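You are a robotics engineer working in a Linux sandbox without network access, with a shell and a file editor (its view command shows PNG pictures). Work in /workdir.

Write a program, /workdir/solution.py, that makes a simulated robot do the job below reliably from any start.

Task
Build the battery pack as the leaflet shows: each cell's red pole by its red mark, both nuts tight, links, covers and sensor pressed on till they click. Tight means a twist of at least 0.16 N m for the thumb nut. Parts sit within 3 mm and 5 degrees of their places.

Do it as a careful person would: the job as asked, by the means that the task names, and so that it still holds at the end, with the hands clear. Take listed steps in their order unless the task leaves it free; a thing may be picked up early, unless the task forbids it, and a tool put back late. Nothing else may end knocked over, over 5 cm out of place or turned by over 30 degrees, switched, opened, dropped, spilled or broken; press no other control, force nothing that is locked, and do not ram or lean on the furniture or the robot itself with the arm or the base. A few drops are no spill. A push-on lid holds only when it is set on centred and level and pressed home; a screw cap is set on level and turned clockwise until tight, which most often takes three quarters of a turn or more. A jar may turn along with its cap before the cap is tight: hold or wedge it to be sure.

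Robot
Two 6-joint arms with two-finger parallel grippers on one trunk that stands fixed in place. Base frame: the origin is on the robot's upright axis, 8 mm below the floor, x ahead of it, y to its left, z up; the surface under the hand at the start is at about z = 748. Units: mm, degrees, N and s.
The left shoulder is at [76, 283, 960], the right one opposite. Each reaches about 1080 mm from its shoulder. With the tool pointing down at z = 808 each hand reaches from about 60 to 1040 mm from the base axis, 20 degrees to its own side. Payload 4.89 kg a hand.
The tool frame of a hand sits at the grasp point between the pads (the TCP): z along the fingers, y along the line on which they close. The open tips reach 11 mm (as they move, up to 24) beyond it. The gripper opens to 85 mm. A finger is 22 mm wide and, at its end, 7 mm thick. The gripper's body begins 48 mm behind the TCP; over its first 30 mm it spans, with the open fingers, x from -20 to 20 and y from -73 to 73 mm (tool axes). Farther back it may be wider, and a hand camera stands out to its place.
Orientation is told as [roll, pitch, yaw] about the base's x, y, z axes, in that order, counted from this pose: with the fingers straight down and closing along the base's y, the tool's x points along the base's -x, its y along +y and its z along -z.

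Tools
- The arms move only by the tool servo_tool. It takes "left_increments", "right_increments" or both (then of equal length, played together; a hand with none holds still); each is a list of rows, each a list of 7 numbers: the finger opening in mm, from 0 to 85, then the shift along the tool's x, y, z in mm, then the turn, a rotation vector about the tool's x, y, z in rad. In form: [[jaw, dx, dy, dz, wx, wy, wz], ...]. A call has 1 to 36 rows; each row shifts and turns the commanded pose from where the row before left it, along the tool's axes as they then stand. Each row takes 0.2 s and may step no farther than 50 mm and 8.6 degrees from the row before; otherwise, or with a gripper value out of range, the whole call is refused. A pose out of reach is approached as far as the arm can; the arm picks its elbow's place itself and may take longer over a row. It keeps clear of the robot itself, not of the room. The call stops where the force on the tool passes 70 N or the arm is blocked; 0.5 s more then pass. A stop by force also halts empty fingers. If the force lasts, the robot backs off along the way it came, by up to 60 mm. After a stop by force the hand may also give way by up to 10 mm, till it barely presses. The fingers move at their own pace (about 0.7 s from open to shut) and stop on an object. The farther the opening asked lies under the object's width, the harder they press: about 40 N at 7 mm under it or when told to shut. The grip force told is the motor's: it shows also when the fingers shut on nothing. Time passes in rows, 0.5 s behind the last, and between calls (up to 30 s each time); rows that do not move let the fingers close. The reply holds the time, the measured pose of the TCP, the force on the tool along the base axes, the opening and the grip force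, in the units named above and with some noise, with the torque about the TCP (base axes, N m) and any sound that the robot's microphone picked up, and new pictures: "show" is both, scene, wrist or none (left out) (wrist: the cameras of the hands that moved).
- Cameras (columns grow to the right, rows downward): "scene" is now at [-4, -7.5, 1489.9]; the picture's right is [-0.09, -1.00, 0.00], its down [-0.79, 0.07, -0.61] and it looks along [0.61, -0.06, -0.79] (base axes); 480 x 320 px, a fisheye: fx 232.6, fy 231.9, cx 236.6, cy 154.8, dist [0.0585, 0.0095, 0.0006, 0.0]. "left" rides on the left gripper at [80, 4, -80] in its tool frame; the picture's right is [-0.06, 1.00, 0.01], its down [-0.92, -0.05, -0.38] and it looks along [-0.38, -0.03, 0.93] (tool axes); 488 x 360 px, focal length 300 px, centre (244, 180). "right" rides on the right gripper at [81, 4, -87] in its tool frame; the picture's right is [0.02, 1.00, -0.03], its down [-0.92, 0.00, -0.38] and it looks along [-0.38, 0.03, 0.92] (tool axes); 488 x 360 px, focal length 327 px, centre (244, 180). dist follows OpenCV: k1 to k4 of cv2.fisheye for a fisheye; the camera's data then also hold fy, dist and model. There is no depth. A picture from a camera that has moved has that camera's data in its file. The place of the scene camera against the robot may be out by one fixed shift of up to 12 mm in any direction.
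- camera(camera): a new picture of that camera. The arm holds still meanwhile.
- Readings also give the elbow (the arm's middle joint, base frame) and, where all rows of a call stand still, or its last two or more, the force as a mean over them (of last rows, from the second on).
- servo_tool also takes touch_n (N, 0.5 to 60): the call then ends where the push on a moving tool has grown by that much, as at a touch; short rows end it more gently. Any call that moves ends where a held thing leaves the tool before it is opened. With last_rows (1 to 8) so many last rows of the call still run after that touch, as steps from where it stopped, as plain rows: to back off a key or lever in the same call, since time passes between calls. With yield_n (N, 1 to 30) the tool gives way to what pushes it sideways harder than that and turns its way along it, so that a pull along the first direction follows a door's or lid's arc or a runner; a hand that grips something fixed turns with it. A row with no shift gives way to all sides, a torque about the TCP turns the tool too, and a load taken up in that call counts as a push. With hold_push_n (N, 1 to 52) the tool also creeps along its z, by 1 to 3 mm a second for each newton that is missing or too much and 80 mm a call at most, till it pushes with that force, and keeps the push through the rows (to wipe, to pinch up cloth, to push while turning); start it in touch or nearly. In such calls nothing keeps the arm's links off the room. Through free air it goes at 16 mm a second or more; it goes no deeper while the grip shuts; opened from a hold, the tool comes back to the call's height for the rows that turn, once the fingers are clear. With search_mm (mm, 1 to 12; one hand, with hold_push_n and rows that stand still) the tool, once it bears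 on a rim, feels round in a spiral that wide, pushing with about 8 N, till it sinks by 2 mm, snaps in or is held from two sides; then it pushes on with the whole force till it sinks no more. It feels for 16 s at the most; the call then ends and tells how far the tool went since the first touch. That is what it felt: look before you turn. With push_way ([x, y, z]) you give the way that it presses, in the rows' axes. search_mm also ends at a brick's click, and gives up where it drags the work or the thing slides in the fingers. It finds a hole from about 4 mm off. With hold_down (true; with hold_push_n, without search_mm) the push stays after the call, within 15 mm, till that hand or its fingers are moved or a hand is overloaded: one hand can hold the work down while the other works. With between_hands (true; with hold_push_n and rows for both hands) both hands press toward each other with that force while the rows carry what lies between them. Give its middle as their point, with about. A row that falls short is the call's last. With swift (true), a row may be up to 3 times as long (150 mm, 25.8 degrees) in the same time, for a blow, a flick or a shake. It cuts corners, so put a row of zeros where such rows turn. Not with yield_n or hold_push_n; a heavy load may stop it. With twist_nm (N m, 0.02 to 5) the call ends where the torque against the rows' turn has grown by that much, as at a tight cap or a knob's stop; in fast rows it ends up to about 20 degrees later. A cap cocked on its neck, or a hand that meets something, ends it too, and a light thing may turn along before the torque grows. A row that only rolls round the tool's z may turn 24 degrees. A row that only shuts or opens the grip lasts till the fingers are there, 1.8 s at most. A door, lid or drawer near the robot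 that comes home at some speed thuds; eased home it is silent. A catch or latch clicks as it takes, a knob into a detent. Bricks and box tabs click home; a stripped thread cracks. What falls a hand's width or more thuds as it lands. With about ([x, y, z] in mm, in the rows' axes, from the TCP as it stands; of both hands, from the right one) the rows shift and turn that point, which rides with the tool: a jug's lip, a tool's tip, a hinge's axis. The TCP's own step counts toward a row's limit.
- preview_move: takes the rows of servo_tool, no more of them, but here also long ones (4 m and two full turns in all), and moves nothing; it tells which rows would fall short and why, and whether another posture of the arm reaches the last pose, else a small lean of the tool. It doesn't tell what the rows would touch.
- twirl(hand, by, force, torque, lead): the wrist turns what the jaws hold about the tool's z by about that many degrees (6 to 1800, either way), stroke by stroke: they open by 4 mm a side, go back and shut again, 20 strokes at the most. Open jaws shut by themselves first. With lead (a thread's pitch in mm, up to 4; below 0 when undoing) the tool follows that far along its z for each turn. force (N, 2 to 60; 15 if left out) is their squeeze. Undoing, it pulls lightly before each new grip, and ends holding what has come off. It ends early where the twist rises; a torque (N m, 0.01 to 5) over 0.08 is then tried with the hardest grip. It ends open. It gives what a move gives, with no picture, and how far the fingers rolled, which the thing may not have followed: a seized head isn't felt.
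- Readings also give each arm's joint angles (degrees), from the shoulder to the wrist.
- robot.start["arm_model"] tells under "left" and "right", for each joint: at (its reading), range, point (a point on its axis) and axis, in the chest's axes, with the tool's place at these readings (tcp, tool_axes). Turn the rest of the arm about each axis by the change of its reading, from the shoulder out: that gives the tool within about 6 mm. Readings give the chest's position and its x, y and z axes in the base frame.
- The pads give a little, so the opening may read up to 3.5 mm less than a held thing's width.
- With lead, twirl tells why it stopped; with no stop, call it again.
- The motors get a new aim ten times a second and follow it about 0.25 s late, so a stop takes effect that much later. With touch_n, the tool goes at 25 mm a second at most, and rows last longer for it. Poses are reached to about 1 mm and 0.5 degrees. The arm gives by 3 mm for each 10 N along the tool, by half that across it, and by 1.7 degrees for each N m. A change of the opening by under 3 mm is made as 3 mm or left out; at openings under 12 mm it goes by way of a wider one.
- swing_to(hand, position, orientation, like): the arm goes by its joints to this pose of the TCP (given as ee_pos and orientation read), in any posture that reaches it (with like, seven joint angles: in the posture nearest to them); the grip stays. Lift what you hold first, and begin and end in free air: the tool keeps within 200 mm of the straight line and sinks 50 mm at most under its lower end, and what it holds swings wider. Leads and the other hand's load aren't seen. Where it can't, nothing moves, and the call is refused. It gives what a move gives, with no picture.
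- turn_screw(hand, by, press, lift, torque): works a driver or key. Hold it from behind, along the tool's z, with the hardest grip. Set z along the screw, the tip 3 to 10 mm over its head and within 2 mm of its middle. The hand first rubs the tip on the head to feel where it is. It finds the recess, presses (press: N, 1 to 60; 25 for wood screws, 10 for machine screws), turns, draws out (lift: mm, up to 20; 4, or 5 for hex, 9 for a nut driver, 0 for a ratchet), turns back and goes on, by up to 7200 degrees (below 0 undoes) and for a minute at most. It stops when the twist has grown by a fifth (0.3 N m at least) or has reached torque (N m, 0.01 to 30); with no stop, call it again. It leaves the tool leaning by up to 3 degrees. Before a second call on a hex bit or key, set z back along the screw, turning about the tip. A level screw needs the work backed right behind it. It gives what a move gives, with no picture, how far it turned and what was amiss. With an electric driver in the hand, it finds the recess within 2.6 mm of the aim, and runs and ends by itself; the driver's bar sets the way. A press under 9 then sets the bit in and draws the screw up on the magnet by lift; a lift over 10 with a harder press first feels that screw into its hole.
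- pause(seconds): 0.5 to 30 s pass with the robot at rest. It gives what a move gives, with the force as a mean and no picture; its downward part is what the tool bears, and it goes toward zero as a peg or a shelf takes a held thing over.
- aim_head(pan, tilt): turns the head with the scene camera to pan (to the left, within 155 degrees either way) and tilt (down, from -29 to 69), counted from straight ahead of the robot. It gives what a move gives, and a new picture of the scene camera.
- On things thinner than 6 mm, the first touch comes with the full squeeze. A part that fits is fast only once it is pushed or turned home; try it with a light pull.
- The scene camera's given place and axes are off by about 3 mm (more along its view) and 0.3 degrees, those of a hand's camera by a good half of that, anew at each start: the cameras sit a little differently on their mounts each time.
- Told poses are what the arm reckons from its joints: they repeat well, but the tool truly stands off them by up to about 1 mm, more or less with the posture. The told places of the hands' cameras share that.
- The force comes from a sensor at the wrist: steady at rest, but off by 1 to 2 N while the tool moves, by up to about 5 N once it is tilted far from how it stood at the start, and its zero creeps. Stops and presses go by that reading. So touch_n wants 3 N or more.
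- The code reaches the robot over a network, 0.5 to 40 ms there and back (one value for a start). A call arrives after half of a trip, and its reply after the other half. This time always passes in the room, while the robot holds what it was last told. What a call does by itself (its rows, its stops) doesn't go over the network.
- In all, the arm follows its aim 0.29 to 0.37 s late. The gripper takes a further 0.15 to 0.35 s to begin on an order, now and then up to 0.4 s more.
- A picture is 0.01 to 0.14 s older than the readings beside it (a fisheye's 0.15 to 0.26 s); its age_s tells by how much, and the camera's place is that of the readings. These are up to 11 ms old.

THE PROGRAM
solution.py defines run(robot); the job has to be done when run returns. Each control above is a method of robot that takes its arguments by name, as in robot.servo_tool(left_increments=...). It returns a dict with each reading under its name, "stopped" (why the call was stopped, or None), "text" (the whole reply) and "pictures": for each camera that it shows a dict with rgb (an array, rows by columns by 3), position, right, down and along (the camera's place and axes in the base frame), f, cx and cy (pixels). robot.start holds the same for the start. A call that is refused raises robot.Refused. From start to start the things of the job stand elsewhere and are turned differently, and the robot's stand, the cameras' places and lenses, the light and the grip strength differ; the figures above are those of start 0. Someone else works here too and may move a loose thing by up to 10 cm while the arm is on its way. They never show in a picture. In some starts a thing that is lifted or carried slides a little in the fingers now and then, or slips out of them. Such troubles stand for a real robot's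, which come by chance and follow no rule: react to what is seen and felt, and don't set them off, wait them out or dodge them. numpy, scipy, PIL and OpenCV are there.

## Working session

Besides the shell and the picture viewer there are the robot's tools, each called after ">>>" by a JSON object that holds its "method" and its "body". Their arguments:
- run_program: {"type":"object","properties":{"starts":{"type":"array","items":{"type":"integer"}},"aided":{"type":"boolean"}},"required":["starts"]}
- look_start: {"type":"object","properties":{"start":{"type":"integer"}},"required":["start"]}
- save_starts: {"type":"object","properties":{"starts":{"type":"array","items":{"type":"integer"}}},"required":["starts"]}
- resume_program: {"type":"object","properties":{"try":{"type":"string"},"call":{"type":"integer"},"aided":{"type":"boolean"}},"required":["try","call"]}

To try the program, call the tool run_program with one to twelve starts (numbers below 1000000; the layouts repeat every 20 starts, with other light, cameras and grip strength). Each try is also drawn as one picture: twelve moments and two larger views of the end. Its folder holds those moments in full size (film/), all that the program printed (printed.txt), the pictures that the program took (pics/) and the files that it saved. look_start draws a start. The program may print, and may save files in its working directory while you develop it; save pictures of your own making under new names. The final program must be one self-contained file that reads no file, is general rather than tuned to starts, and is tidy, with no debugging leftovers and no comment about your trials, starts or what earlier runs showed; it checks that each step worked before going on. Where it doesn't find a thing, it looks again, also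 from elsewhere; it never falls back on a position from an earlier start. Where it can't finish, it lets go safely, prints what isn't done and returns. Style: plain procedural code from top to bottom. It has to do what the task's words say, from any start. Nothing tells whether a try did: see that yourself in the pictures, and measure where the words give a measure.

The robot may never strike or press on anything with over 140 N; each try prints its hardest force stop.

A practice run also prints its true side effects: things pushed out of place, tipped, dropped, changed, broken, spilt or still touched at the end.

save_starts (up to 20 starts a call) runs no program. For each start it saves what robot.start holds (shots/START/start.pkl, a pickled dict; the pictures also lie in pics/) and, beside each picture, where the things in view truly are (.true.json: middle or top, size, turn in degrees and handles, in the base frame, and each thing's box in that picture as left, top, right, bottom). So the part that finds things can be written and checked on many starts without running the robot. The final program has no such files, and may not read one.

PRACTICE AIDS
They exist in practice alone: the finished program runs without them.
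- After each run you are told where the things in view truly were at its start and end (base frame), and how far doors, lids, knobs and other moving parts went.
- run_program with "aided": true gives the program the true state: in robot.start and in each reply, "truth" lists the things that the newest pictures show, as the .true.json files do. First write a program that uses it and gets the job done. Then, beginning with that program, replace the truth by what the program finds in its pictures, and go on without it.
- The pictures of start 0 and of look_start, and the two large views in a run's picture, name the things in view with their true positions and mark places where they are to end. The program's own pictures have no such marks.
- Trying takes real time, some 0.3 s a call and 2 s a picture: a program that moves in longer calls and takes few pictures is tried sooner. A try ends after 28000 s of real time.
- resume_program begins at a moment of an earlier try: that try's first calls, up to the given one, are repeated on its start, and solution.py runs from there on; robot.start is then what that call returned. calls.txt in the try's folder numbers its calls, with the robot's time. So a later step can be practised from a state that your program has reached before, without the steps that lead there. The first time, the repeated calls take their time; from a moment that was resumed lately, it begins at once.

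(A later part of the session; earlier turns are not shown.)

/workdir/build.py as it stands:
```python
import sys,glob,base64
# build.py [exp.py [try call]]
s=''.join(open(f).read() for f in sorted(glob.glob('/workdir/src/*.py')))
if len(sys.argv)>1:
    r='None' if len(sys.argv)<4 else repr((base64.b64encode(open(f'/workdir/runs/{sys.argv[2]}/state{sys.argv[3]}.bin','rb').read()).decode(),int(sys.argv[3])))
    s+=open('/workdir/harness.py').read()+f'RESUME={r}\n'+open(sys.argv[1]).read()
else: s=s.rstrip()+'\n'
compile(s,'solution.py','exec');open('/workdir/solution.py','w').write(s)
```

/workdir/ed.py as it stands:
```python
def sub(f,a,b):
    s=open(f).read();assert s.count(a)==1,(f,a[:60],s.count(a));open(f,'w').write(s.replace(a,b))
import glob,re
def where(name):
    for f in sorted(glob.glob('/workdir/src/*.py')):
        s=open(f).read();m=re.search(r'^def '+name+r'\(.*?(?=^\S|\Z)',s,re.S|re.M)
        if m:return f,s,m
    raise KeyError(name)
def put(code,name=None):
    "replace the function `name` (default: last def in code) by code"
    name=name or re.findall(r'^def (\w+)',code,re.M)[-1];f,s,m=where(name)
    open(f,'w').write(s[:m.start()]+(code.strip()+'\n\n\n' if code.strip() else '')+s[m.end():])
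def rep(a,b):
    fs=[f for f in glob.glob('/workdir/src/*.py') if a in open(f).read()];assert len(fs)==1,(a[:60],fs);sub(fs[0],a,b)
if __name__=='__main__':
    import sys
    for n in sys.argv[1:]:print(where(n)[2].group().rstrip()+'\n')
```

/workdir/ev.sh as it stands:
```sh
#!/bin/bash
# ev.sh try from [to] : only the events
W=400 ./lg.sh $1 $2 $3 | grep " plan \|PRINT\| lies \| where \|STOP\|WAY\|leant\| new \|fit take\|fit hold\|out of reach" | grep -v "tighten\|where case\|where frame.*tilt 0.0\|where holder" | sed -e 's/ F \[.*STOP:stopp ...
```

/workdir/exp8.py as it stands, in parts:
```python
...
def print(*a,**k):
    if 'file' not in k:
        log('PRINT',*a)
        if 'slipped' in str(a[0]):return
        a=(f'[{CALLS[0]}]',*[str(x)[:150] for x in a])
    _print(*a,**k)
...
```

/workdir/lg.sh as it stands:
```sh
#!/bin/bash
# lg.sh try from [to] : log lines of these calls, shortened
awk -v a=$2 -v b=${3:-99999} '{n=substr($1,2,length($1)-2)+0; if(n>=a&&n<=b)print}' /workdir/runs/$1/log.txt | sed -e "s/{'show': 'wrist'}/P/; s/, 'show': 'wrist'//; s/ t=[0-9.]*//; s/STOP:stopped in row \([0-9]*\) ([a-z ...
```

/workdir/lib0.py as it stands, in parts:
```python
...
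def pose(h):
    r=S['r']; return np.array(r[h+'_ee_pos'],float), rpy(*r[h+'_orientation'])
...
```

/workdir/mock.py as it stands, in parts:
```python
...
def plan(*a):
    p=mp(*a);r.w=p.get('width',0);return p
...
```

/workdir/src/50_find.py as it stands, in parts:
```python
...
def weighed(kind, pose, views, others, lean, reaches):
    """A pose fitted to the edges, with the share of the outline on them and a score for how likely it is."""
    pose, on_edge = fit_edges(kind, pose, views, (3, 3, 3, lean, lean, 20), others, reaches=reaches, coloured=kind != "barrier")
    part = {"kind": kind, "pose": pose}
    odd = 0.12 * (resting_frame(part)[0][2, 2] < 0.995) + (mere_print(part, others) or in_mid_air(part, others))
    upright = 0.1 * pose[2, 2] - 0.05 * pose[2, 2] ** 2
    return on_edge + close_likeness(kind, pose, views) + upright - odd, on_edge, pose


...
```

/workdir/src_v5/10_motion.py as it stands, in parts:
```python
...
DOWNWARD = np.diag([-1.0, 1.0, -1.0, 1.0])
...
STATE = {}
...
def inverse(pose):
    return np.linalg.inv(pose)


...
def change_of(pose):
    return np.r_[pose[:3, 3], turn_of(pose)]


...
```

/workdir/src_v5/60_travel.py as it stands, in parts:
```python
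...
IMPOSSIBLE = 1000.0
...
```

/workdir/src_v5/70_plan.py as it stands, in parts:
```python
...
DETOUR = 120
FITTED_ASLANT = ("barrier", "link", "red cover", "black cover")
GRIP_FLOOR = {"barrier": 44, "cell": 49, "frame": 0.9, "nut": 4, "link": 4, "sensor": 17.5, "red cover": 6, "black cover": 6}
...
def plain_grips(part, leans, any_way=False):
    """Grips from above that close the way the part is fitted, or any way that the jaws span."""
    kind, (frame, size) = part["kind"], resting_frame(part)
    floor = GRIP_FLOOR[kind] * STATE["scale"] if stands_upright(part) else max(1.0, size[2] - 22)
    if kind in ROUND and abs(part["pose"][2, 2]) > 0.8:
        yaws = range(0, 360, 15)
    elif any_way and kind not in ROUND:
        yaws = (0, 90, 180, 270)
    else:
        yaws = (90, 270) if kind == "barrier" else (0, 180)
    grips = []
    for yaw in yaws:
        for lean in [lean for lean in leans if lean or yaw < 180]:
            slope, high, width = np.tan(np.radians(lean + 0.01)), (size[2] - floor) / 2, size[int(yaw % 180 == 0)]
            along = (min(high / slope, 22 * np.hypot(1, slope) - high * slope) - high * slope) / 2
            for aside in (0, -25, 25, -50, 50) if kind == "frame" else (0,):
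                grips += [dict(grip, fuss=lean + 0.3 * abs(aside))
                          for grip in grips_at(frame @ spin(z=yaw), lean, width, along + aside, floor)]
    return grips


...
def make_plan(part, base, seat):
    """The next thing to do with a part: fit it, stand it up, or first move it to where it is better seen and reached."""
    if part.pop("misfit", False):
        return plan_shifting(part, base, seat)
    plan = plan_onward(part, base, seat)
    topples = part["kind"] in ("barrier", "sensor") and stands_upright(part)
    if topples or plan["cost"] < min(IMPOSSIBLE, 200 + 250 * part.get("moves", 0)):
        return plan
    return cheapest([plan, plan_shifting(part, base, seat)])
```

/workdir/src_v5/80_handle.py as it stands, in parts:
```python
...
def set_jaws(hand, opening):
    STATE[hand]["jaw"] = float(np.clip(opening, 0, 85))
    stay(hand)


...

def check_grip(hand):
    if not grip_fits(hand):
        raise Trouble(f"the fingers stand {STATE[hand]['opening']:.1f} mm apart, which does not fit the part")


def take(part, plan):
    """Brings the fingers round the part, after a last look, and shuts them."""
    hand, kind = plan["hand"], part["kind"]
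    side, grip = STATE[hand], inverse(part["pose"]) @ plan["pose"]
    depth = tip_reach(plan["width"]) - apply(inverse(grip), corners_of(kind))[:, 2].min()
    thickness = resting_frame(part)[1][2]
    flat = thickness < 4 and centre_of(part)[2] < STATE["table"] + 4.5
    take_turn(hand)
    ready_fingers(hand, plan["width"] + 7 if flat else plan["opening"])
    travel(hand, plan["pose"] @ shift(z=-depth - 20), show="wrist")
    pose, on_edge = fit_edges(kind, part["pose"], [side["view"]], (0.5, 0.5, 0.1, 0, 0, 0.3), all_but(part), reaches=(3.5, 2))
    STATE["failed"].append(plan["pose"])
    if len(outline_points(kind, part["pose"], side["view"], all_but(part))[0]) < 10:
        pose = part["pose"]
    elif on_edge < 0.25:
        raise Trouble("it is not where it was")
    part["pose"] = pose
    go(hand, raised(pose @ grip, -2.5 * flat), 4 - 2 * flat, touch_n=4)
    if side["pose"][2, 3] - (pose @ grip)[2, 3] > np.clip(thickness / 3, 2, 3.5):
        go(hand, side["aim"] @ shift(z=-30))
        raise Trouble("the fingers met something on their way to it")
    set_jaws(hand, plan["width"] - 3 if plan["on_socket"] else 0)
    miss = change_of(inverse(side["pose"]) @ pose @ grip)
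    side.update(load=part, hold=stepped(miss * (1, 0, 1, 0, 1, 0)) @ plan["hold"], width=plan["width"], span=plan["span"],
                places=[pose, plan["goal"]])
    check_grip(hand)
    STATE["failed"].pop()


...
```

```bash
cd /workdir && export OMP_NUM_THREADS=1 OPENBLAS_NUM_THREADS=1 && python - <<'EOF'
from ed import *
rep('''    upright = 0.1 * pose[2, 2] - 0.05 * pose[2, 2] ** 2
''','''    odd += 0.15 * (kind == "barrier" and abs(pose[2, 1]) > 0.9 and pose[2, 3] > STATE["table"] + 33.5 * STATE["scale"])
    upright = 0.1 * pose[2, 2] - 0.05 * pose[2, 2] ** 2
''')
rep('''for aside in (0, -25, 25, -50, 50) if kind == "frame" else (0,):''','''for aside in OFF_MIDDLE.get(kind, [0]):''')
rep('''FITTED_ASLANT =''','''OFF_MIDDLE = {"frame": (0, -25, 25, -50, 50), "barrier": (0, -24, 24)}
FITTED_ASLANT =''')
rep('''    if topples or plan["cost"] < min(IMPOSSIBLE, 200 + 250 * part.get("moves", 0)):''','''    if plan["cost"] < min(IMPOSSIBLE, 200 + 250 * part.get("moves", 0) + IMPOSSIBLE * topples):''')
EOF
cat why.py; cat mock.py | head -50; ls runs/037_start126/state*
```

```text
"why.py TRY CALL [kind] : what speaks against the grips on the loose parts of a kind in a snapshot"
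from dev import *
import zlib
def loadsnap(r,n):
    S=pickle.loads(zlib.decompress(open(f'/workdir/runs/{r}/state{n}.bin','rb').read()));STATE.clear();STATE.update({'margin':12,'safe_level':0,'dice':np.random.default_rng(0),**S})
    for k in('tall','low'):STATE[k]=cKDTree(S[k]/2)
def blame(hand,pose,opening,without):
    b=hand_balls(hand,opening);b=np.vstack([np.c_[apply(pose,b[:,:3]),b[:,3]],arm_balls(hand,pose)]);m=b[:,:3]
    ab=m[:,2]-STATE['table'];ab[:8]=4*ab[:8]-3
    D={'tall':STATE['tall'].query(m)[0]-12,'low':STATE['low'].query(m)[0],'table':ab,'side':STATE['side_room']-abs(m[:,1]-STATE['middle'])}
    for i,p in enumerate(all_but(*without)):D[p['kind']+str(i)]=distance_to_blocks(p,m)
    L=sorted(((round(float((d-b[:,3]).min()),1),k,int((d-b[:,3]).argmin())) for k,d in D.items()))[:2]
    return 'slack %.0f'%posture(hand,pose)['slack'],L
if __name__=='__main__':
    loadsnap(sys.argv[1],sys.argv[2])
    kind=next(s for s in STATE['steps'] if not s['done'])['kind']
    for p in STATE['parts']:
        if p['kind']==kind and not p.get('fitted'):
            print(kind,centre_of(p),p['pose'][:3,2])
            for name,G in(('plain',plain_grips(p,(0,10,20,30),True)),('right',righting_grips(p)),('rough',rough_grips(p))):
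                for g in rated(p,G)[:2]:print(name,g['hand'],'lean %.0f'%angle_between(g['pose'][:3,2],-UP),turn_of(g['askew']).round(),'w %.0f cost %.0f'%(g['width'],g['cost']),blame(g['hand'],g['pose'],g['opening'],[p]))
"mock.py TRY CALL : runs build() of the harness build on a kinematic stand-in (no physics, fits stubbed) from a snapshot"
import sys,glob,base64,os,numpy as np
D=f'/tmp/m{os.getpid()}';os.mkdir(D);os.chdir(D);G={}
exec(compile(''.join(open(f).read() for f in sorted(glob.glob('/workdir/src/*.py'))),'src','exec'),G)
S=G['STATE']
G['fit_edges']=lambda kind,pose,*a,**k:(pose,.9)
G['how_it_lies']=lambda kind,middle,views,others:(min(S['parts'],key=lambda p:np.linalg.norm(G['centre_of'](p)-middle))['pose'],.9,1)
exec(open('/workdir/harness.py').read(),G)
class R:
    Refused=KeyError;w=0;tw=0
    def reply(s,show=False):
        r={'text':'','stopped':None,'pictures':{}}
        for h in G['HANDS']:
            p=s.p[h];r.update({h+'_ee_pos':p[:3,3].round(1).tolist(),h+'_orientation':G['Rotation'].from_matrix((p@G['DOWNWARD'])[:3,:3]).as_euler('xyz',degrees=True),h+'_grip_width':s.j[h],h+'_wrist_torque':[0,0,0]})
            c=p@s.m[h]
            if show:r['pictures'][h]=dict(rgb=np.zeros((36,48,3),np.uint8),position=c[:3,3],right=c[:3,0],down=c[:3,1],along=c[:3,2],f=30,cx=24,cy=18)
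        return r
    def servo_tool(s,show=None,**k):
        for h in G['HANDS']:
            for row in k.get(h+'_increments',[])[:-7 if k.get('touch_n')==3 else 99]:
                assert np.linalg.norm(row[1:4])<=50 and np.degrees(np.linalg.norm(row[4:]))<=(24 if not any(row[1:6]) else 8.6) and 0<=row[0]<=85,row
                s.p[h]=s.p[h]@G['shift'](*row[1:4])@G['spin'](*np.degrees(row[4:]));s.j[h]=max(row[0],s.w)
                assert G['posture'](h,s.p[h])['slack']>-25,G['posture'](h,s.p[h])
        r=s.reply(show)
        if k.get('touch_n',0)>20:r['heard']='snap'
        if 'twist_nm' in k:s.tw+=1;r['stopped']='torque' if s.tw%5 in(4,0) else None
        return r
import pickle,zlib
b=open(f'/workdir/runs/{sys.argv[1]}/state{sys.argv[2]}.bin','rb').read();Z=pickle.loads(zlib.decompress(b))
r=R();r.p={h:Z[h]['aim'] for h in G['HANDS']};r.j={h:85 for h in r.p};r.m={h:Z[h]['mount'] for h in r.p};r.start=r.reply(True)
mp=G['make_plan']
def plan(*a):
    p=mp(*a);r.w=p.get('width',0);return p
G['make_plan']=plan
S['margin']=12;S['safe_level']=0;G['restore'](G['Spy'](r),base64.b64encode(b),0);G['build']();print('calls',G['CALLS']);os.system("grep ' plan' log.txt | sed 's/.*plan //; s/ \\[.*//; s/lean //; s/cost //' | tr '\\n' ';'")
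os.system('echo; grep WAY log.txt | head -12')
runs/037_start126/state158.bin
runs/037_start126/state241.bin
runs/037_start126/state321.bin
runs/037_start126/state329.bin
runs/037_start126/state344.bin
runs/037_start126/state37.bin
runs/037_start126/state371.bin
runs/037_start126/state376.bin
runs/037_start126/state381.bin
runs/037_start126/state386.bin
runs/037_start126/state391.bin
runs/037_start126/state396.bin
runs/037_start126/state401.bin
runs/037_start126/state406.bin
runs/037_start126/state411.bin
runs/037_start126/state416.bin
runs/037_start126/state421.bin
runs/037_start126/state426.bin
runs/037_start126/state431.bin
runs/037_start126/state436.bin
runs/037_start126/state52.bin
runs/037_start126/state65.bin
runs/037_start126/state72.bin
runs/037_start126/state86.bin
```

```bash
cd /workdir && cat src/55_room.py
```

```text
# ---------------------------------------------------------------- what is in the way

# Tall things are charted some 15 mm too wide, so the hand's margin from them may shrink where a part lies close by.
TALL_MARGINS = (12, 9, 6, 3, 0, -3, -6, -8, -10, -12, -13, -14, -15)
ARM_RADIUS = 62.0


def edge_agreement(views, greys, grid):
    """How well the edges in the views coincide when they are laid onto a level grid."""
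    total, power, seen = 0j, 0.0, 0.0
    for view, grey in zip(views, greys):
        image, shown = from_above(view, grey, grid)
        shown = cv2.erode(shown.astype(np.float32), np.ones((7, 7)))
        image = cv2.GaussianBlur(image, (0, 0), 0.8)
        slope = (cv2.Sobel(image, -1, 1, 0) + 1j * cv2.Sobel(image, -1, 0, 1)) / 8
        slope *= shown / (np.abs(slope) + 0.03)
        total, power, seen = total + slope, power + np.abs(slope) ** 2, seen + shown
    common = cv2.blur(np.abs(total) ** 2 - power, (7, 7))
    return common / cv2.blur((seen + 1) * (power + 0.015 * seen) + 0.1, (7, 7))


def tall_things(views):
    """Points above the table at which the views agree better than anywhere else along their rays."""
    grids = [level_grid(*WORK_AREA, 3, STATE["table"] + height) for height in range(0, 330, 7)]
    greys = [cv2.GaussianBlur(np.log(balanced(view).min(2) + 0.15), (0, 0), 0.7) for view in views]
    agreement = np.array([edge_agreement(views, greys, grid) for grid in grids], np.float32)
    likely = agreement > 0.3
    points, scores = np.concatenate([grid[where] for grid, where in zip(grids, likely)]), agreement[likely]
    wins, bare, seen = 0.0, 0.0, 0.0
    for view, grey in zip(views, greys):
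        size = view["rgb"].shape[1::-1]
        best = np.max([cv2.warpPerspective(layer, level_homography(view, grid), size)
                       for layer, grid in zip(agreement, grids)], 0)
        pixels = project(view, points)[:, ::-1].T
        shown = ndimage.map_coordinates(open_sight(view), pixels, order=0)
        wins, seen = wins + shown * (scores > ndimage.map_coordinates(best, pixels, order=1) - 0.03), seen + shown
        plain = (colour_map(view, "table") > 0.5) & (cv2.morphologyEx(grey, cv2.MORPH_GRADIENT, np.ones((5, 5))) < 0.1)
        bare = bare + shown * ndimage.map_coordinates(plain, pixels, order=0)
    heights = points[:, 2] - STATE["table"]
    points = points[(wins > 0.6 * seen) & (wins > 3) & (bare < 0.15 * seen) & (heights > 30) & (heights < 298)]
    return points[cKDTree(points).query_ball_point(points, 20, return_length=True) > 40]


def low_things(views):
    """Points on whatever covers a patch of the table."""
    grid = level_grid(*WORK_AREA, 2.5, STATE["table"] + 3)
    share, seen = colour_share("table", views, grid)
    return grid[ndimage.binary_opening((share < 0.25) & (seen > 1), np.ones((2, 2)))] + 5 * UP


def distance_to(part, points):
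    """How far the points are from the box round a part."""
    box, local = corners_of(part["kind"]), apply(inverse(part["pose"]), points)
    return np.linalg.norm(local - np.clip(local, box.min(0), box.max(0)), axis=-1)


def chart_room(tall, low):
    """Keeps what else stands on the table, apart from the parts."""
    for part in STATE["parts"]:
        tall, low = tall[distance_to(part, tall) > 35], low[distance_to(part, low) > 6]
    columns = [tall[tall[:, 2] - drop > STATE["table"] + 25] - drop * UP for drop in range(0, 320, 12)]
    STATE["tall"] = cKDTree(np.unique(np.round(np.vstack(columns) / 12), axis=0) * 12)
    STATE["low"] = cKDTree(low)


def hand_balls(hand, opening):
    """Balls that cover the hand, as rows of x, y, z in the tool's frame and radius; the pads' ends come first."""
    half, tip = opening / 2, tip_reach(opening)
    balls = [(x, side * (half + 3.5), tip - 3.5, 3.5) for side in (-1, 1) for x in (-8, -3, 3, 8)]
    for side in (-1, 1):
        balls += [(x, side * (half + 6.3), tip - back, 6.3) for x in (-5, 5) for back in (13, 21, 30, 39)]
        balls += [(0, side * (half + 15), tip - back, 17) for back in (58, 76)]
    balls += [(0, y, z, 25) for y in (-50, -25, 0, 25, 50) for z in (-72, -98)]
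    balls += [(0, 0, z, 48) for z in (-130, -165, -200)] + [(-43, 0, -101, 29), (52, 0, -115, 25)]
    return np.array(balls + [(*(STATE[hand]["mount"][:3, 3] + (3, 0, -15)), 32)])


def arm_balls(hand, pose):
    """Balls along the arm, from the upper arm, which is stouter, round the elbow to the wrist."""
    places = np.r_[0.4:0.9:0.15, 1, 1.5, 2:3:0.17, 3:5.1:0.5]
    middles = [np.interp(places, range(6), axis) for axis in posture(hand, pose)["joints"].T]
    return np.c_[np.transpose(middles), ARM_RADIUS + 14 * (places < 2)]


def part_balls(kind):
    """Balls that fill the box round a part."""
    low, high = corners_of(kind).min(0), corners_of(kind).max(0)
    radius = min(np.min(high - low) / 2, 7)
    middles = lattice(*[np.linspace(a + radius, b - radius, int((b - a - 2 * radius) / 12 + 1.99)) for a, b in zip(low, high)])
    return np.c_[middles, np.full(len(middles), radius)]


def free_distance(points, without=(), margin=TALL_MARGINS[0]):
    """How far each point is from everything on the table."""
    distances = [STATE["tall"].query(points, distance_upper_bound=150)[0] - margin,
                 STATE["low"].query(points, distance_upper_bound=120)[0]]
    distances += [distance_to_blocks(part, points) for part in all_but(*without)]
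    return np.min(distances, 0)


def distance_to_blocks(part, points):
    local = apply(inverse(part["pose"]), points)
    return np.min([np.linalg.norm(local - np.clip(local, low, high), axis=-1)
                   for low, high in np.array(SHAPES[part["kind"]]["blocks"]) * STATE["scale"]], 0)


def parked(hand):
    """Where a hand waits while the other one works."""
    base = STATE[hand]["arm"]["base"]
    return shift(base[0] + 320, 0.75 * base[1] + 0.4 * STATE["middle"], STATE["table"] + 620) @ DOWNWARD


def clearance(hand, poses, opening, without=()):
    """For each tool pose, how far hand, arm and load stay from things, table, the sides and the other arm."""
    balls, load = hand_balls(hand, opening), STATE[hand]["load"]
    if load and not any(load is part for part in without):
        carried = part_balls(load["kind"])
        balls = np.vstack([balls, np.c_[apply(STATE[hand]["hold"], carried[:, :3]), carried[:, 3]]])
        without = [load, *without]
    balls = np.array([np.vstack([np.c_[apply(pose, balls[:, :3]), balls[:, 3]], arm_balls(hand, pose)]) for pose in poses])
    middles = balls[..., :3]
    above = middles[..., 2] - STATE["table"]
    above[:, :8] = 4 * above[:, :8] - 3
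    other = HANDS[hand == "left"]
    rival = np.vstack([arm_balls(other, parked(other))[:, :3], apply(parked(other), [(0, 0, -20), (30, 0, -110)])])
    margins = np.where(balls[..., 3] < ARM_RADIUS, STATE["margin"], max(STATE["margin"], 8))
    distances = [free_distance(middles, without, margins), above, cKDTree(rival).query(middles)[0] - 100,
                 STATE["side_room"] - np.abs(middles[..., 1] - STATE["middle"])]
    return np.min(np.min(distances, 0) - balls[..., 3], 1)
```

```bash
cd /workdir && export OMP_NUM_THREADS=1 OPENBLAS_NUM_THREADS=1 && cat >> why.py <<'EOF'
            st=next(s for s in STATE['steps'] if not s['done']);base=next(q for q in STATE['parts'] if q['kind']==st['base'])
            g=make_plan(p,base,st['seat']);print('PLAN',g.get('hand'),g['cost'],g.get('fuss'),g.get('base',{}).get('kind'),'pose' in g and change_of(inverse(p['pose'])@g['pose']@DOWNWARD).round())
EOF
python why.py 037_start126 376; python why.py 037_start131 75
```

```text
barrier [777.84  95.31 772.84] [-0.34 -0.35  0.88]
plain left lean 29 [0. 0. 0.] w 56 cost 6 ('slack 141', [(6.5, 'case0', 30), (19.1, 'barrier5', 26)])
plain left lean 29 [0. 0. 0.] w 56 cost 7 ('slack 141', [(6.2, 'barrier19', 43), (6.5, 'case0', 34)])
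right left lean 27 [0. 0. 0.] w 56 cost 1231 ('slack 53', [(-5.9, 'cell2', 22), (34.4, 'low', 4)])
right left lean 27 [0. 0. 0.] w 56 cost 1231 ('slack 53', [(-5.9, 'cell2', 8), (34.4, 'low', 3)])
rough left lean 33 [  7.   7. -18.] w 3 cost 57 ('slack 171', [(7.1, 'case0', 26), (15.7, 'cell2', 8)])
rough left lean 33 [  7.   7. -18.] w 3 cost 57 ('slack 242', [(7.1, 'case0', 16), (15.7, 'cell2', 22)])
PLAN left 139.8230023032504 0.0 None [-0.  0. 61. -0. -0. -0.]
barrier [642.65 340.38 771.66] [0. 0. 1.]
plain left lean 0 [0. 0. 0.] w 3 cost 0 ('slack 248', [(7.5, 'tall', 56), (24.1, 'rack7', 0)])
plain left lean 0 [0. 0. 0.] w 59 cost 6 ('slack 248', [(4.8, 'tall', 56), (28.4, 'rack7', 0)])
right left lean 34 [0. 0. 0.] w 59 cost 10 ('slack 118', [(4.1, 'rack8', 0), (9.3, 'rack6', 0)])
right left lean 34 [0. 0. 0.] w 59 cost 10 ('slack 118', [(4.1, 'rack8', 3), (5.6, 'cell1', 43)])
rough left lean 1 [0. 0. 0.] w 3 cost 21 ('slack 248', [(7.7, 'tall', 56), (25.6, 'rack7', 0)])
rough left lean 1 [0. 0. 0.] w 3 cost 21 ('slack 248', [(7.1, 'tall', 56), (21.4, 'rack7', 3)])
PLAN left 0.6177766961307302 0.0 case [-0. -0. 68.  0.  0. 90.]
barrier [649.93 184.16 746.34] [0.11 0.99 0.12]
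plain left lean 7 [0. 0. 0.] w 63 cost 34 ('slack 220', [(3.1, 'rack7', 22), (4.2, 'cell1', 43)])
plain left lean 13 [0. 0. 0.] w 63 cost 34 ('slack 215', [(4.3, 'rack7', 18), (9.6, 'table', 8)])
right left lean 41 [0. 0. 0.] w 59 cost 2563 ('slack 95', [(-11.2, 'case0', 36), (-6.3, 'cell1', 18)])
right left lean 41 [0. 0. 0.] w 59 cost 2563 ('slack 95', [(-11.2, 'case0', 28), (-6.3, 'cell1', 8)])
rough left lean 17 [  4.  14. -18.] w 59 cost 55 ('slack 203', [(6.0, 'rack7', 2), (8.3, 'table', 18)])
rough left lean 17 [  4.  14. -18.] w 59 cost 55 ('slack 203', [(6.0, 'rack7', 5), (8.3, 'table', 12)])
PLAN left 217.3881634913761 7.199999999999999 None [17. 24. 32. 69. 69. 69.]
```

```bash
cd /workdir && python - <<'EOF'
from ed import *
rep('''    set_jaws(hand, plan["width"] - 3 if plan["on_socket"] else 0)
''','''    squeezed = plan["width"] - 3 if plan["on_socket"] else 0.0
    set_jaws(hand, max(squeezed, plan["width"] - 12) if plan["width"] > 30 else squeezed)
''')
rep('''    check_grip(hand)
    STATE["failed"].pop()
''','''    check_grip(hand)
    side["jaw"] = squeezed
    STATE["failed"].pop()
''')
EOF
./ev.sh 037_start125 64 150 | cut -c1-120 | grep -v "fit take"; ./ev.sh 037_start121 521 620 | cut -c1-130 | grep -v "fit take"
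```

```text
[65] PRINT DROP barrier [-23. 9. 190.]
[65] PRINT barrier: it has slipped out of the fingers
[71] new barrier [754 -67 774]1.10 [797 5 755]0.47
[75] lies barrier 0.07 lead 0.07 at [756.27 -69.22 729.6 ] z axis [0. 0. 1.]
[80] new barrier [ 294 -256 769]0.80
[82] lies barrier 0.12 lead 0.04 at [ 270.79 -314.47 755.92] z axis [-0.03 -0.48 0.88]
[105] new barrier [277 52 734]2.47
[107] lies barrier 0.79 lead 0.59 at [251.89 66.97 731.77] z axis [ 0.85 -0.52 0. ]
[107] plan barrier right lean 56 fuss 0 cost 47 case [612.5 44.76 739.39]
[115] fit hold barrier 0.73 at [611.45 45.6 793.47]
[122] where barrier 0.74 at [695.87 374.42 732.94] yaw -86.1 tilt 0.4
[122] plan barrier left lean 0 fuss 0 cost 2 case [614.1 14.27 739.23]
[132] PRINT DROP barrier [ 31. 1. 190.]
[132] PRINT barrier: it has slipped out of the fingers
[136] where barrier 0.89 at [614.72 14.23 739.46] yaw -85.6 tilt 0.0
[138] where cell 0.70 at [700.96 141.69 730.27] yaw 110.1 tilt 0.0
[138] plan cell left lean 0 fuss 0 cost 4 case [609.47 90.32 734.57]
[146] fit hold cell 0.63 at [609.33 89.77 826.57]
[522] PRINT DROP sensor [-20. 80. 143.]
[522] PRINT sensor: it has slipped out of the fingers
[529] new sensor [791 9 738]2.77
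[532] lies sensor 0.87 lead 0.25 at [780.84 12.61 736.04] z axis [ 0.97 -0.24 0. ]
[532] plan sensor right lean 10 fuss 10 cost 291 table [531.08 5.02 735.65]
[538] fit hold sensor 0.91 at [531.03 5.33 766.22]
[544] where sensor 0.90 at [531. 2.41 736.11] yaw -90.3 tilt 89.8
[544] plan sensor right lean 34 fuss 0 cost 124 holder [787.47 -38.61 742.4 ]
[551] travel>travel>follow r 36 [754.0,-50.9,878.1] STOP 28 (right hand): the held thing left the tool; the commanded pose is now 
[551] PRINT sensor: it has slipped out of the fingers
[558] new sensor
[562] new sensor
[584] new sensor [683 -74 826]0.57 [685 -74 820]0.38
[586] lies sensor 0.23 lead 0.21 at [691.78 -61.67 825.35] z axis [-1. -0.02 0. ]
[588] lies sensor 0.14 lead 0.09 at [681.26 -66.18 810.74] z axis [0.52 0.23 0.82]
[588] PRINT sensor: it is not to be seen
[590] lies sensor 0.99 lead 0.29 at [728.14 -71.82 736.03] z axis [ 1. -0.01 -0. ]
[590] plan sensor right lean 3 fuss 32 cost 285 table [520. -46.06 735.65]
[595] fit hold sensor 0.82 at [519.51 -46.54 765.29]
[602] where sensor 0.92 at [520.2 -47.08 735.82] yaw -0.4 tilt 90.0
[602] plan sensor right lean 39 fuss 0 cost 123 holder [786.95 -37.74 742.02]
[609] travel>travel>follow r 31 P [519.7,-21.7,902.4] STOP 6 (right hand): the held thing left the tool; the commanded pose is now
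[609] PRINT sensor: it has slipped out of the fingers
[614] lies sensor 0.00 lead 0.05 at [520.37 -50.02 730.22] z axis [0. 0. 1.]
[618] new sensor [ 524 -124 737]2.58
```

```bash
cd /workdir && export OMP_NUM_THREADS=1 OPENBLAS_NUM_THREADS=1 && python mock.py 037_start134 $(ls runs/037_start134/state* | sed 's/.*state//; s/.bin//' | sort -n | head -1) | cut -c1-600 && python build.py exp8.py
```

```text
barrier left 0 fuss 0 1 case;barrier left 0 fuss 0 1 case;barrier left 0 fuss 0 1 case;cell left 0 fuss 0 7 case;cell left 0 fuss 0 3 case;cell left 0 fuss 0 2 case;cell left 0 fuss 0 8 case;frame right 6 fuss 0 1 case;nut right 0 fuss 0 2 frame;nut right 0 fuss 0 0 frame;link right 0 fuss 0 130 table;link right 0 fuss 0 2 frame;link right 45 fuss 0 135 table;link right 45 fuss 0 45 frame;link right 0 fuss 0 134 table;link right 0 fuss 0 3 frame;sensor right 51 fuss 0 124 holder;sensor right 0 fuss 0 1 frame;red cover right 51 fuss 0 47 frame;black cover right 39 fuss 0 49 frame;
calls [331]
```

>>> {"method": "run_program", "body": {"starts": [140,143,148,149,152,155,159], "aided": true}}

```text
start 140: the program ran to its end; ended at 3819 s after 773 calls; force stops 0; side effects: none; picture: runs/038_start140/film.png
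truly, at the start (base frame, mm): prismatic cell middle [713.0, 130.0, 793.0], turned -71.0 degrees; prismatic cell middle [473.0, 89.0, 793.0], turned -116.0 degrees; prismatic cell middle [702.0, 272.0, 793.0], turned 66.0 degrees; prismatic cell middle [607.0, 364.0, 793.0], turned 93.0 degrees; heat barrier middle [773.0, 306.0, 783.0], turned -86.0 degrees; heat barrier middle [776.0, 262.0, 783.0], turned -86.0 degrees; heat barrier middle [779.0, 217.0, 783.0], turned -86.0 degrees; top frame middle [581.0, -174.0, 751.0], turned -105.0 degrees; thumb nut middle [679.0, -181.0, 755.0], turned -115.0 degrees; thumb nut middle [782.0, -238.0, 755.0], turned 26.0 degrees; cell link middle [771.0, -99.0, 755.0], turned -91.0 degrees; cell link middle [835.0, -199.0, 755.0], turned 140.0 degrees; cell link middle [911.0, -335.0, 755.0], turned 111.0 degrees; pole cover middle [807.0, -370.0, 756.0], turned 135.0 degrees; pole cover middle [848.0, -436.0, 756.0], turned 73.0 degrees; temperature sensor middle [868.0, -28.0, 754.0], turned -58.0 degrees
truly, at the end (base frame, mm): prismatic cell middle [686.0, 22.0, 797.0], turned -86.0 degrees; prismatic cell middle [690.0, -41.0, 797.0], turned -86.0 degrees; prismatic cell middle [688.0, -9.0, 797.0], turned 94.0 degrees; prismatic cell middle [691.0, -72.0, 797.0], turned 93.0 degrees; heat barrier middle [686.0, 7.0, 789.0], turned -86.0 degrees; top frame middle [689.0, -25.0, 830.0], turned -86.0 degrees; thumb nut middle [684.0, 55.0, 840.0], turned -54.0 degrees; thumb nut middle [694.0, -104.0, 840.0], turned 41.0 degrees; cell link middle [674.0, -26.0, 841.0], turned 93.0 degrees; cell link middle [703.0, 7.0, 841.0], turned 93.0 degrees; cell link middle [707.0, -55.0, 841.0], turned 93.0 degrees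; pole cover middle [693.0, -250.0, 759.0], turned -70.0 degrees; pole cover middle [677.0, -73.0, 843.0], turned 156.0 degrees; temperature sensor middle [691.0, -60.0, 839.0], turned 3.0 degrees
[372] link: the fingers stand 10.0 mm apart, which does not fit the part
[456] link: it is not where it was
[517] sensor: no hand gets at it
[520] sensor: no hand gets at it
[524] sensor: no hand gets at it
[528] sensor: no hand gets at it
[532] sensor: no hand gets at it
[536] sensor: no hand gets at it
[540] sensor: no hand gets at it
[544] sensor: no hand gets at it
[548] sensor: no hand gets at it
[552] sensor: no hand gets at it
[556] sensor: no hand gets at it
[560] sensor: no hand gets at it
[560] FAILED sensor
[652] black cover: no hand gets at it
[716] black cover: it is not to be seen
[772] black cover: it is not to be seen
[772] FAILED black cover
[773] not done: sensor, black cover

start 143: the program ran to its end; ended at 3095 s after 745 calls; force stops 0; side effects: none; picture: runs/038_start143/film.png
truly, at the start (base frame, mm): prismatic cell middle [476.0, 239.0, 783.0], turned -113.0 degrees; prismatic cell middle [544.0, 334.0, 783.0], turned -29.0 degrees; prismatic cell middle [430.0, 351.0, 783.0], turned 39.0 degrees; prismatic cell middle [520.0, 463.0, 783.0], turned -114.0 degrees; heat barrier middle [650.0, 440.0, 774.0], turned -86.0 degrees; heat barrier middle [653.0, 396.0, 774.0], turned -86.0 degrees; heat barrier middle [657.0, 353.0, 774.0], turned -86.0 degrees; top frame middle [488.0, -120.0, 742.0], turned -71.0 degrees; thumb nut middle [677.0, -55.0, 746.0], turned 144.0 degrees; thumb nut middle [822.0, -126.0, 746.0], turned -26.0 degrees; cell link middle [776.0, 52.0, 746.0], turned -94.0 degrees; cell link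 middle [753.0, -92.0, 746.0], turned -159.0 degrees; cell link middle [665.0, -134.0, 746.0], turned -166.0 degrees; pole cover middle [750.0, -174.0, 747.0], turned -163.0 degrees; pole cover middle [797.0, -228.0, 747.0], turned 28.0 degrees; temperature sensor middle [624.0, -28.0, 745.0], turned -96.0 degrees
truly, at the end (base frame, mm): prismatic cell middle [566.0, 155.0, 787.0], turned -86.0 degrees; prismatic cell middle [571.0, 94.0, 787.0], turned -86.0 degrees; prismatic cell middle [568.0, 125.0, 787.0], turned 94.0 degrees; prismatic cell middle [573.0, 64.0, 787.0], turned 94.0 degrees; top frame middle [570.0, 109.0, 819.0], turned -85.0 degrees; thumb nut middle [564.0, 187.0, 829.0], turned 119.0 degrees; thumb nut middle [575.0, 32.0, 829.0], turned 125.0 degrees; cell link middle [583.0, 141.0, 831.0], turned -86.0 degrees; cell link middle [555.0, 108.0, 831.0], turned -86.0 degrees; cell link middle [588.0, 80.0, 831.0], turned -85.0 degrees; pole cover middle [551.0, 154.0, 832.0], turned -59.0 degrees; pole cover middle [558.0, 62.0, 832.0], turned -146.0 degrees; temperature sensor middle [585.0, 110.0, 831.0], turned -40.0 degrees
[66] barrier: the fingers stand 45.9 mm apart, which does not fit the part
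[74] barrier: no hand gets at it
[745] the pack is built

start 148: the program ran to its end; ended at 1169 s after 211 calls; force stops 0; side effects: none; picture: runs/038_start148/film.png
truly, at the start (base frame, mm): prismatic cell middle [950.0, -94.0, 779.0], turned 74.0 degrees; prismatic cell middle [782.0, -40.0, 779.0], turned 164.0 degrees; prismatic cell middle [1002.0, -228.0, 779.0], turned 79.0 degrees; prismatic cell middle [897.0, -296.0, 779.0], turned 12.0 degrees; heat barrier middle [769.0, -249.0, 769.0], turned 95.0 degrees; heat barrier middle [766.0, -205.0, 769.0], turned 95.0 degrees; heat barrier middle [762.0, -161.0, 769.0], turned 95.0 degrees; top frame middle [891.0, 302.0, 746.0], turned 108.0 degrees; thumb nut middle [774.0, 222.0, 741.0], turned -121.0 degrees; thumb nut middle [661.0, 97.0, 741.0], turned 65.0 degrees; cell link middle [634.0, 163.0, 740.0], turned 1.0 degrees; cell link middle [757.0, 352.0, 740.0], turned -139.0 degrees; cell link middle [584.0, 378.0, 740.0], turned -23.0 degrees; pole cover middle [738.0, 217.0, 743.0], turned 75.0 degrees; pole cover middle [677.0, 289.0, 741.0], turned -29.0 degrees; temperature sensor middle [708.0, 88.0, 744.0], turned -120.0 degrees
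truly, at the end (base frame, mm): prismatic cell middle [950.0, -94.0, 779.0], turned 74.0 degrees; prismatic cell middle [782.0, -40.0, 779.0], turned 164.0 degrees; prismatic cell middle [1002.0, -228.0, 779.0], turned 79.0 degrees; prismatic cell middle [897.0, -296.0, 779.0], turned 12.0 degrees; heat barrier middle [1056.0, -38.0, 735.0], turned 97.0 degrees; top frame middle [891.0, 302.0, 746.0], turned 108.0 degrees; thumb nut middle [774.0, 222.0, 741.0], turned -121.0 degrees; thumb nut middle [661.0, 97.0, 741.0], turned 65.0 degrees; cell link middle [634.0, 163.0, 740.0], turned 1.0 degrees; cell link middle [757.0, 352.0, 740.0], turned -139.0 degrees; cell link middle [584.0, 378.0, 740.0], turned -23.0 degrees; pole cover middle [738.0, 217.0, 743.0], turned 75.0 degrees; pole cover middle [677.0, 289.0, 741.0], turned -29.0 degrees; temperature sensor middle [708.0, 88.0, 744.0], turned -120.0 degrees
[81] barrier: the fingers stand 47.5 mm apart, which does not fit the part
[103] barrier: it is not where it was
[147] barrier: it is not where it was
[166] barrier: no hand gets at it
[170] barrier: no hand gets at it
[174] barrier: no hand gets at it
[178] barrier: no hand gets at it
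[182] barrier: no hand gets at it
[186] barrier: no hand gets at it
[190] barrier: no hand gets at it
[194] barrier: no hand gets at it
[198] barrier: no hand gets at it
[202] barrier: no hand gets at it
[206] barrier: no hand gets at it
[210] barrier: no hand gets at it
[210] FAILED barrier
[211] not done: barrier, cell, cell, cell, cell, frame, nut, nut, link, link, link, sensor, red cover, black cover

start 149: the program ran to its end; ended at 2734 s after 673 calls; force stops 0; side effects: none; picture: runs/038_start149/film.png
truly, at the start (base frame, mm): prismatic cell middle [606.0, 115.0, 790.0], turned -158.0 degrees; prismatic cell middle [804.0, 46.0, 790.0], turned -77.0 degrees; prismatic cell middle [692.0, 181.0, 790.0], turned -134.0 degrees; prismatic cell middle [686.0, 262.0, 790.0], turned 104.0 degrees; heat barrier middle [835.0, 231.0, 780.0], turned -96.0 degrees; heat barrier middle [831.0, 191.0, 780.0], turned -96.0 degrees; heat barrier middle [826.0, 147.0, 780.0], turned -96.0 degrees; top frame middle [657.0, -345.0, 763.0], turned -101.0 degrees; thumb nut middle [772.0, -149.0, 754.0], turned 116.0 degrees; thumb nut middle [850.0, -181.0, 754.0], turned 133.0 degrees; cell link middle [764.0, -278.0, 753.0], turned -47.0 degrees; cell link middle [808.0, -402.0, 753.0], turned -91.0 degrees; cell link middle [958.0, -323.0, 753.0], turned -98.0 degrees; pole cover middle [835.0, -323.0, 756.0], turned -75.0 degrees; pole cover middle [723.0, -424.0, 754.0], turned -72.0 degrees; temperature sensor middle [766.0, -31.0, 752.0], turned -125.0 degrees
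truly, at the end (base frame, mm): prismatic cell middle [694.0, -91.0, 793.0], turned -96.0 degrees; prismatic cell middle [701.0, -31.0, 793.0], turned -96.0 degrees; prismatic cell middle [697.0, -61.0, 793.0], turned 83.0 degrees; prismatic cell middle [690.0, -121.0, 793.0], turned 83.0 degrees; top frame middle [695.0, -75.0, 825.0], turned -97.0 degrees; thumb nut middle [704.0, -1.0, 834.0], turned 152.0 degrees; thumb nut middle [687.0, -151.0, 834.0], turned 3.0 degrees; cell link middle [714.0, -47.0, 836.0], turned -97.0 degrees; cell link middle [707.0, -107.0, 836.0], turned -97.0 degrees; cell link middle [681.0, -74.0, 836.0], turned 83.0 degrees; pole cover middle [686.0, -29.0, 837.0], turned 35.0 degrees; pole cover middle [675.0, -118.0, 837.0], turned 56.0 degrees; temperature sensor middle [710.0, -77.0, 836.0], turned 13.0 degrees
[506] link: no hand gets at it
[673] the pack is built

start 152: the program ran to its end; ended at 3845 s after 862 calls; force stops 0; side effects: none; picture: runs/038_start152/film.png
truly, at the start (base frame, mm): prismatic cell middle [528.0, 127.0, 777.0], turned 93.0 degrees; prismatic cell middle [739.0, 138.0, 777.0], turned -29.0 degrees; prismatic cell middle [574.0, 210.0, 777.0], turned -152.0 degrees; prismatic cell middle [769.0, 381.0, 777.0], turned 72.0 degrees; heat barrier middle [817.0, 266.0, 767.0], turned -88.0 degrees; heat barrier middle [818.0, 221.0, 767.0], turned -88.0 degrees; heat barrier middle [820.0, 176.0, 767.0], turned -88.0 degrees; top frame middle [625.0, -285.0, 734.0], turned -63.0 degrees; thumb nut middle [880.0, -223.0, 738.0], turned 105.0 degrees; cell link middle [913.0, -177.0, 738.0], turned 67.0 degrees; cell link middle [888.0, -304.0, 738.0], turned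 79.0 degrees; cell link middle [817.0, -175.0, 738.0], turned 141.0 degrees; pole cover middle [882.0, -350.0, 739.0], turned 164.0 degrees; pole cover middle [738.0, -246.0, 741.0], turned -65.0 degrees; temperature sensor middle [807.0, -96.0, 737.0], turned -70.0 degrees; pack case middle [723.0, -63.0, 777.0], turned -88.0 degrees
truly, at the end (base frame, mm): 
[123] barrier: the fingers stand 48.4 mm apart, which does not fit the part
[146] barrier: the fingers stand 48.4 mm apart, which does not fit the part
[157] barrier: the fingers stand 50.8 mm apart, which does not fit the part
[167] barrier: the fingers stand 48.0 mm apart, which does not fit the part
[190] barrier: it is not where it was
[446] nut: no camera gets a view of the place
[474] nut: it does not come free
[484] nut: it does not come free
[494] nut: it does not come free
[504] nut: it does not come free
[514] nut: it does not come free
[524] nut: it does not come free
[534] nut: it does not come free
[544] nut: it does not come free
[554] nut: it does not come free
[562] nut: it does not come free
[574] nut: it does not come free
[585] nut: it does not come free
[585] FAILED nut
[862] not done: nut

start 155: the program ran to its end; ended at 1244 s after 226 calls; force stops 0; side effects: pk barrier1 on the floor; picture: runs/038_start155/film.png
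truly, at the start (base frame, mm): prismatic cell middle [671.0, 59.0, 785.0], turned -50.0 degrees; prismatic cell middle [438.0, 61.0, 785.0], turned 127.0 degrees; prismatic cell middle [495.0, 166.0, 785.0], turned -175.0 degrees; prismatic cell middle [519.0, 294.0, 785.0], turned 57.0 degrees; heat barrier middle [779.0, 180.0, 775.0], turned -96.0 degrees; heat barrier middle [774.0, 135.0, 775.0], turned -96.0 degrees; heat barrier middle [770.0, 91.0, 775.0], turned -96.0 degrees; top frame middle [498.0, -285.0, 742.0], turned -101.0 degrees; thumb nut middle [794.0, -334.0, 747.0], turned 72.0 degrees; thumb nut middle [723.0, -255.0, 747.0], turned -117.0 degrees; cell link middle [736.0, -339.0, 746.0], turned 89.0 degrees; cell link middle [770.0, -409.0, 746.0], turned -17.0 degrees; cell link middle [582.0, -508.0, 746.0], turned -179.0 degrees; pole cover middle [595.0, -285.0, 747.0], turned -116.0 degrees; pole cover middle [693.0, -599.0, 747.0], turned 70.0 degrees; temperature sensor middle [711.0, -168.0, 745.0], turned -22.0 degrees
truly, at the end (base frame, mm): prismatic cell middle [671.0, 59.0, 785.0], turned -50.0 degrees; prismatic cell middle [438.0, 61.0, 785.0], turned 127.0 degrees; prismatic cell middle [495.0, 166.0, 785.0], turned -175.0 degrees; prismatic cell middle [519.0, 294.0, 785.0], turned 57.0 degrees; heat barrier middle [779.0, 180.0, 775.0], turned -96.0 degrees; heat barrier middle [644.0, -101.0, 781.0], turned -96.0 degrees; top frame middle [498.0, -285.0, 742.0], turned -101.0 degrees; thumb nut middle [794.0, -334.0, 747.0], turned 72.0 degrees; thumb nut middle [723.0, -255.0, 747.0], turned -117.0 degrees; cell link middle [736.0, -339.0, 746.0], turned 89.0 degrees; cell link middle [770.0, -409.0, 746.0],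 turned -17.0 degrees; cell link middle [582.0, -508.0, 746.0], turned -179.0 degrees; pole cover middle [595.0, -285.0, 747.0], turned -116.0 degrees; pole cover middle [693.0, -599.0, 747.0], turned 70.0 degrees; temperature sensor middle [711.0, -168.0, 745.0], turned -22.0 degrees
[118] barrier: it is not where it was
[150] barrier: it is not where it was
[154] barrier: it is not where it was
[160] barrier: it is not where it was
[166] barrier: it is not where it was
[174] barrier: the fingers stand 48.0 mm apart, which does not fit the part
[187] barrier: no camera gets a view of the place
[191] barrier: it is not where it was
[197] barrier: the left hand met something on its way
[202] barrier: the left hand met something on its way
[209] barrier: it is not where it was
[217] barrier: it is not where it was
[225] barrier: it is not where it was
[225] FAILED barrier
[226] not done: barrier, barrier, cell, cell, cell, cell, frame, nut, nut, link, link, link, sensor, red cover, black cover

start 159: the program ran to its end; ended at 924 s after 206 calls; force stops 0; side effects: none; picture: runs/038_start159/film.png
truly, at the start (base frame, mm): prismatic cell middle [495.0, 183.0, 780.0], turned -77.0 degrees; prismatic cell middle [565.0, 261.0, 780.0], turned 137.0 degrees; prismatic cell middle [334.0, 169.0, 780.0], turned -114.0 degrees; prismatic cell middle [567.0, 343.0, 780.0], turned -71.0 degrees; heat barrier middle [679.0, 223.0, 770.0], turned -93.0 degrees; heat barrier middle [677.0, 180.0, 770.0], turned -93.0 degrees; heat barrier middle [674.0, 137.0, 770.0], turned -93.0 degrees; top frame middle [419.0, -314.0, 739.0], turned -83.0 degrees; thumb nut middle [745.0, -220.0, 743.0], turned 18.0 degrees; thumb nut middle [602.0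, -458.0, 743.0], turned -50.0 degrees; cell link middle [739.0, -86.0, 742.0], turned 87.0 degrees; cell link middle [622.0, -229.0, 742.0], turned -166.0 degrees; cell link middle [683.0, -458.0, 742.0], turned -89.0 degrees; pole cover middle [682.0, -215.0, 743.0], turned 43.0 degrees; pole cover middle [686.0, -377.0, 743.0], turned 170.0 degrees; temperature sensor middle [673.0, -85.0, 741.0], turned 74.0 degrees
truly, at the end (base frame, mm): prismatic cell middle [495.0, 183.0, 780.0], turned -77.0 degrees; prismatic cell middle [565.0, 261.0, 780.0], turned 137.0 degrees; prismatic cell middle [334.0, 169.0, 780.0], turned -114.0 degrees; prismatic cell middle [567.0, 343.0, 780.0], turned -71.0 degrees; heat barrier middle [679.0, 223.0, 770.0], turned -93.0 degrees; heat barrier middle [677.0, 180.0, 770.0], turned -93.0 degrees; heat barrier middle [620.0, 17.0, 743.0], turned -127.0 degrees; top frame middle [419.0, -314.0, 739.0], turned -83.0 degrees; thumb nut middle [745.0, -220.0, 743.0], turned 18.0 degrees; thumb nut middle [602.0, -458.0, 743.0], turned -50.0 degrees; cell link middle [739.0, -86.0, 742.0], turned 87.0 degrees; cell link middle [622.0, -229.0, 742.0], turned -166.0 degrees; cell link middle [683.0, -458.0, 742.0], turned -89.0 degrees; pole cover middle [682.0, -215.0, 743.0], turned 43.0 degrees; pole cover middle [686.0, -377.0, 743.0], turned 170.0 degrees; temperature sensor middle [673.0, -85.0, 741.0], turned 74.0 degrees
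[65] barrier: the fingers stand 45.9 mm apart, which does not fit the part
[77] barrier: the fingers stand 45.1 mm apart, which does not fit the part
[88] barrier: the fingers stand 50.0 mm apart, which does not fit the part
[97] barrier: the fingers stand 50.0 mm apart, which does not fit the part
[108] barrier: the fingers stand 45.5 mm apart, which does not fit the part
[136] barrier: the fingers stand 45.1 mm apart, which does not fit the part
[148] barrier: the fingers stand 45.1 mm apart, which does not fit the part
[159] barrier: the fingers stand 49.2 mm apart, which does not fit the part
[170] barrier: the fingers stand 49.6 mm apart, which does not fit the part
[181] barrier: the fingers stand 45.9 mm apart, which does not fit the part
[190] barrier: the fingers stand 45.1 mm apart, which does not fit the part
[201] barrier: the fingers stand 49.2 mm apart, which does not fit the part
[201] FAILED barrier
[206] not done: barrier, barrier, barrier, cell, cell, cell, cell, frame, nut, nut, link, link, link, sensor, red cover, black cover
```

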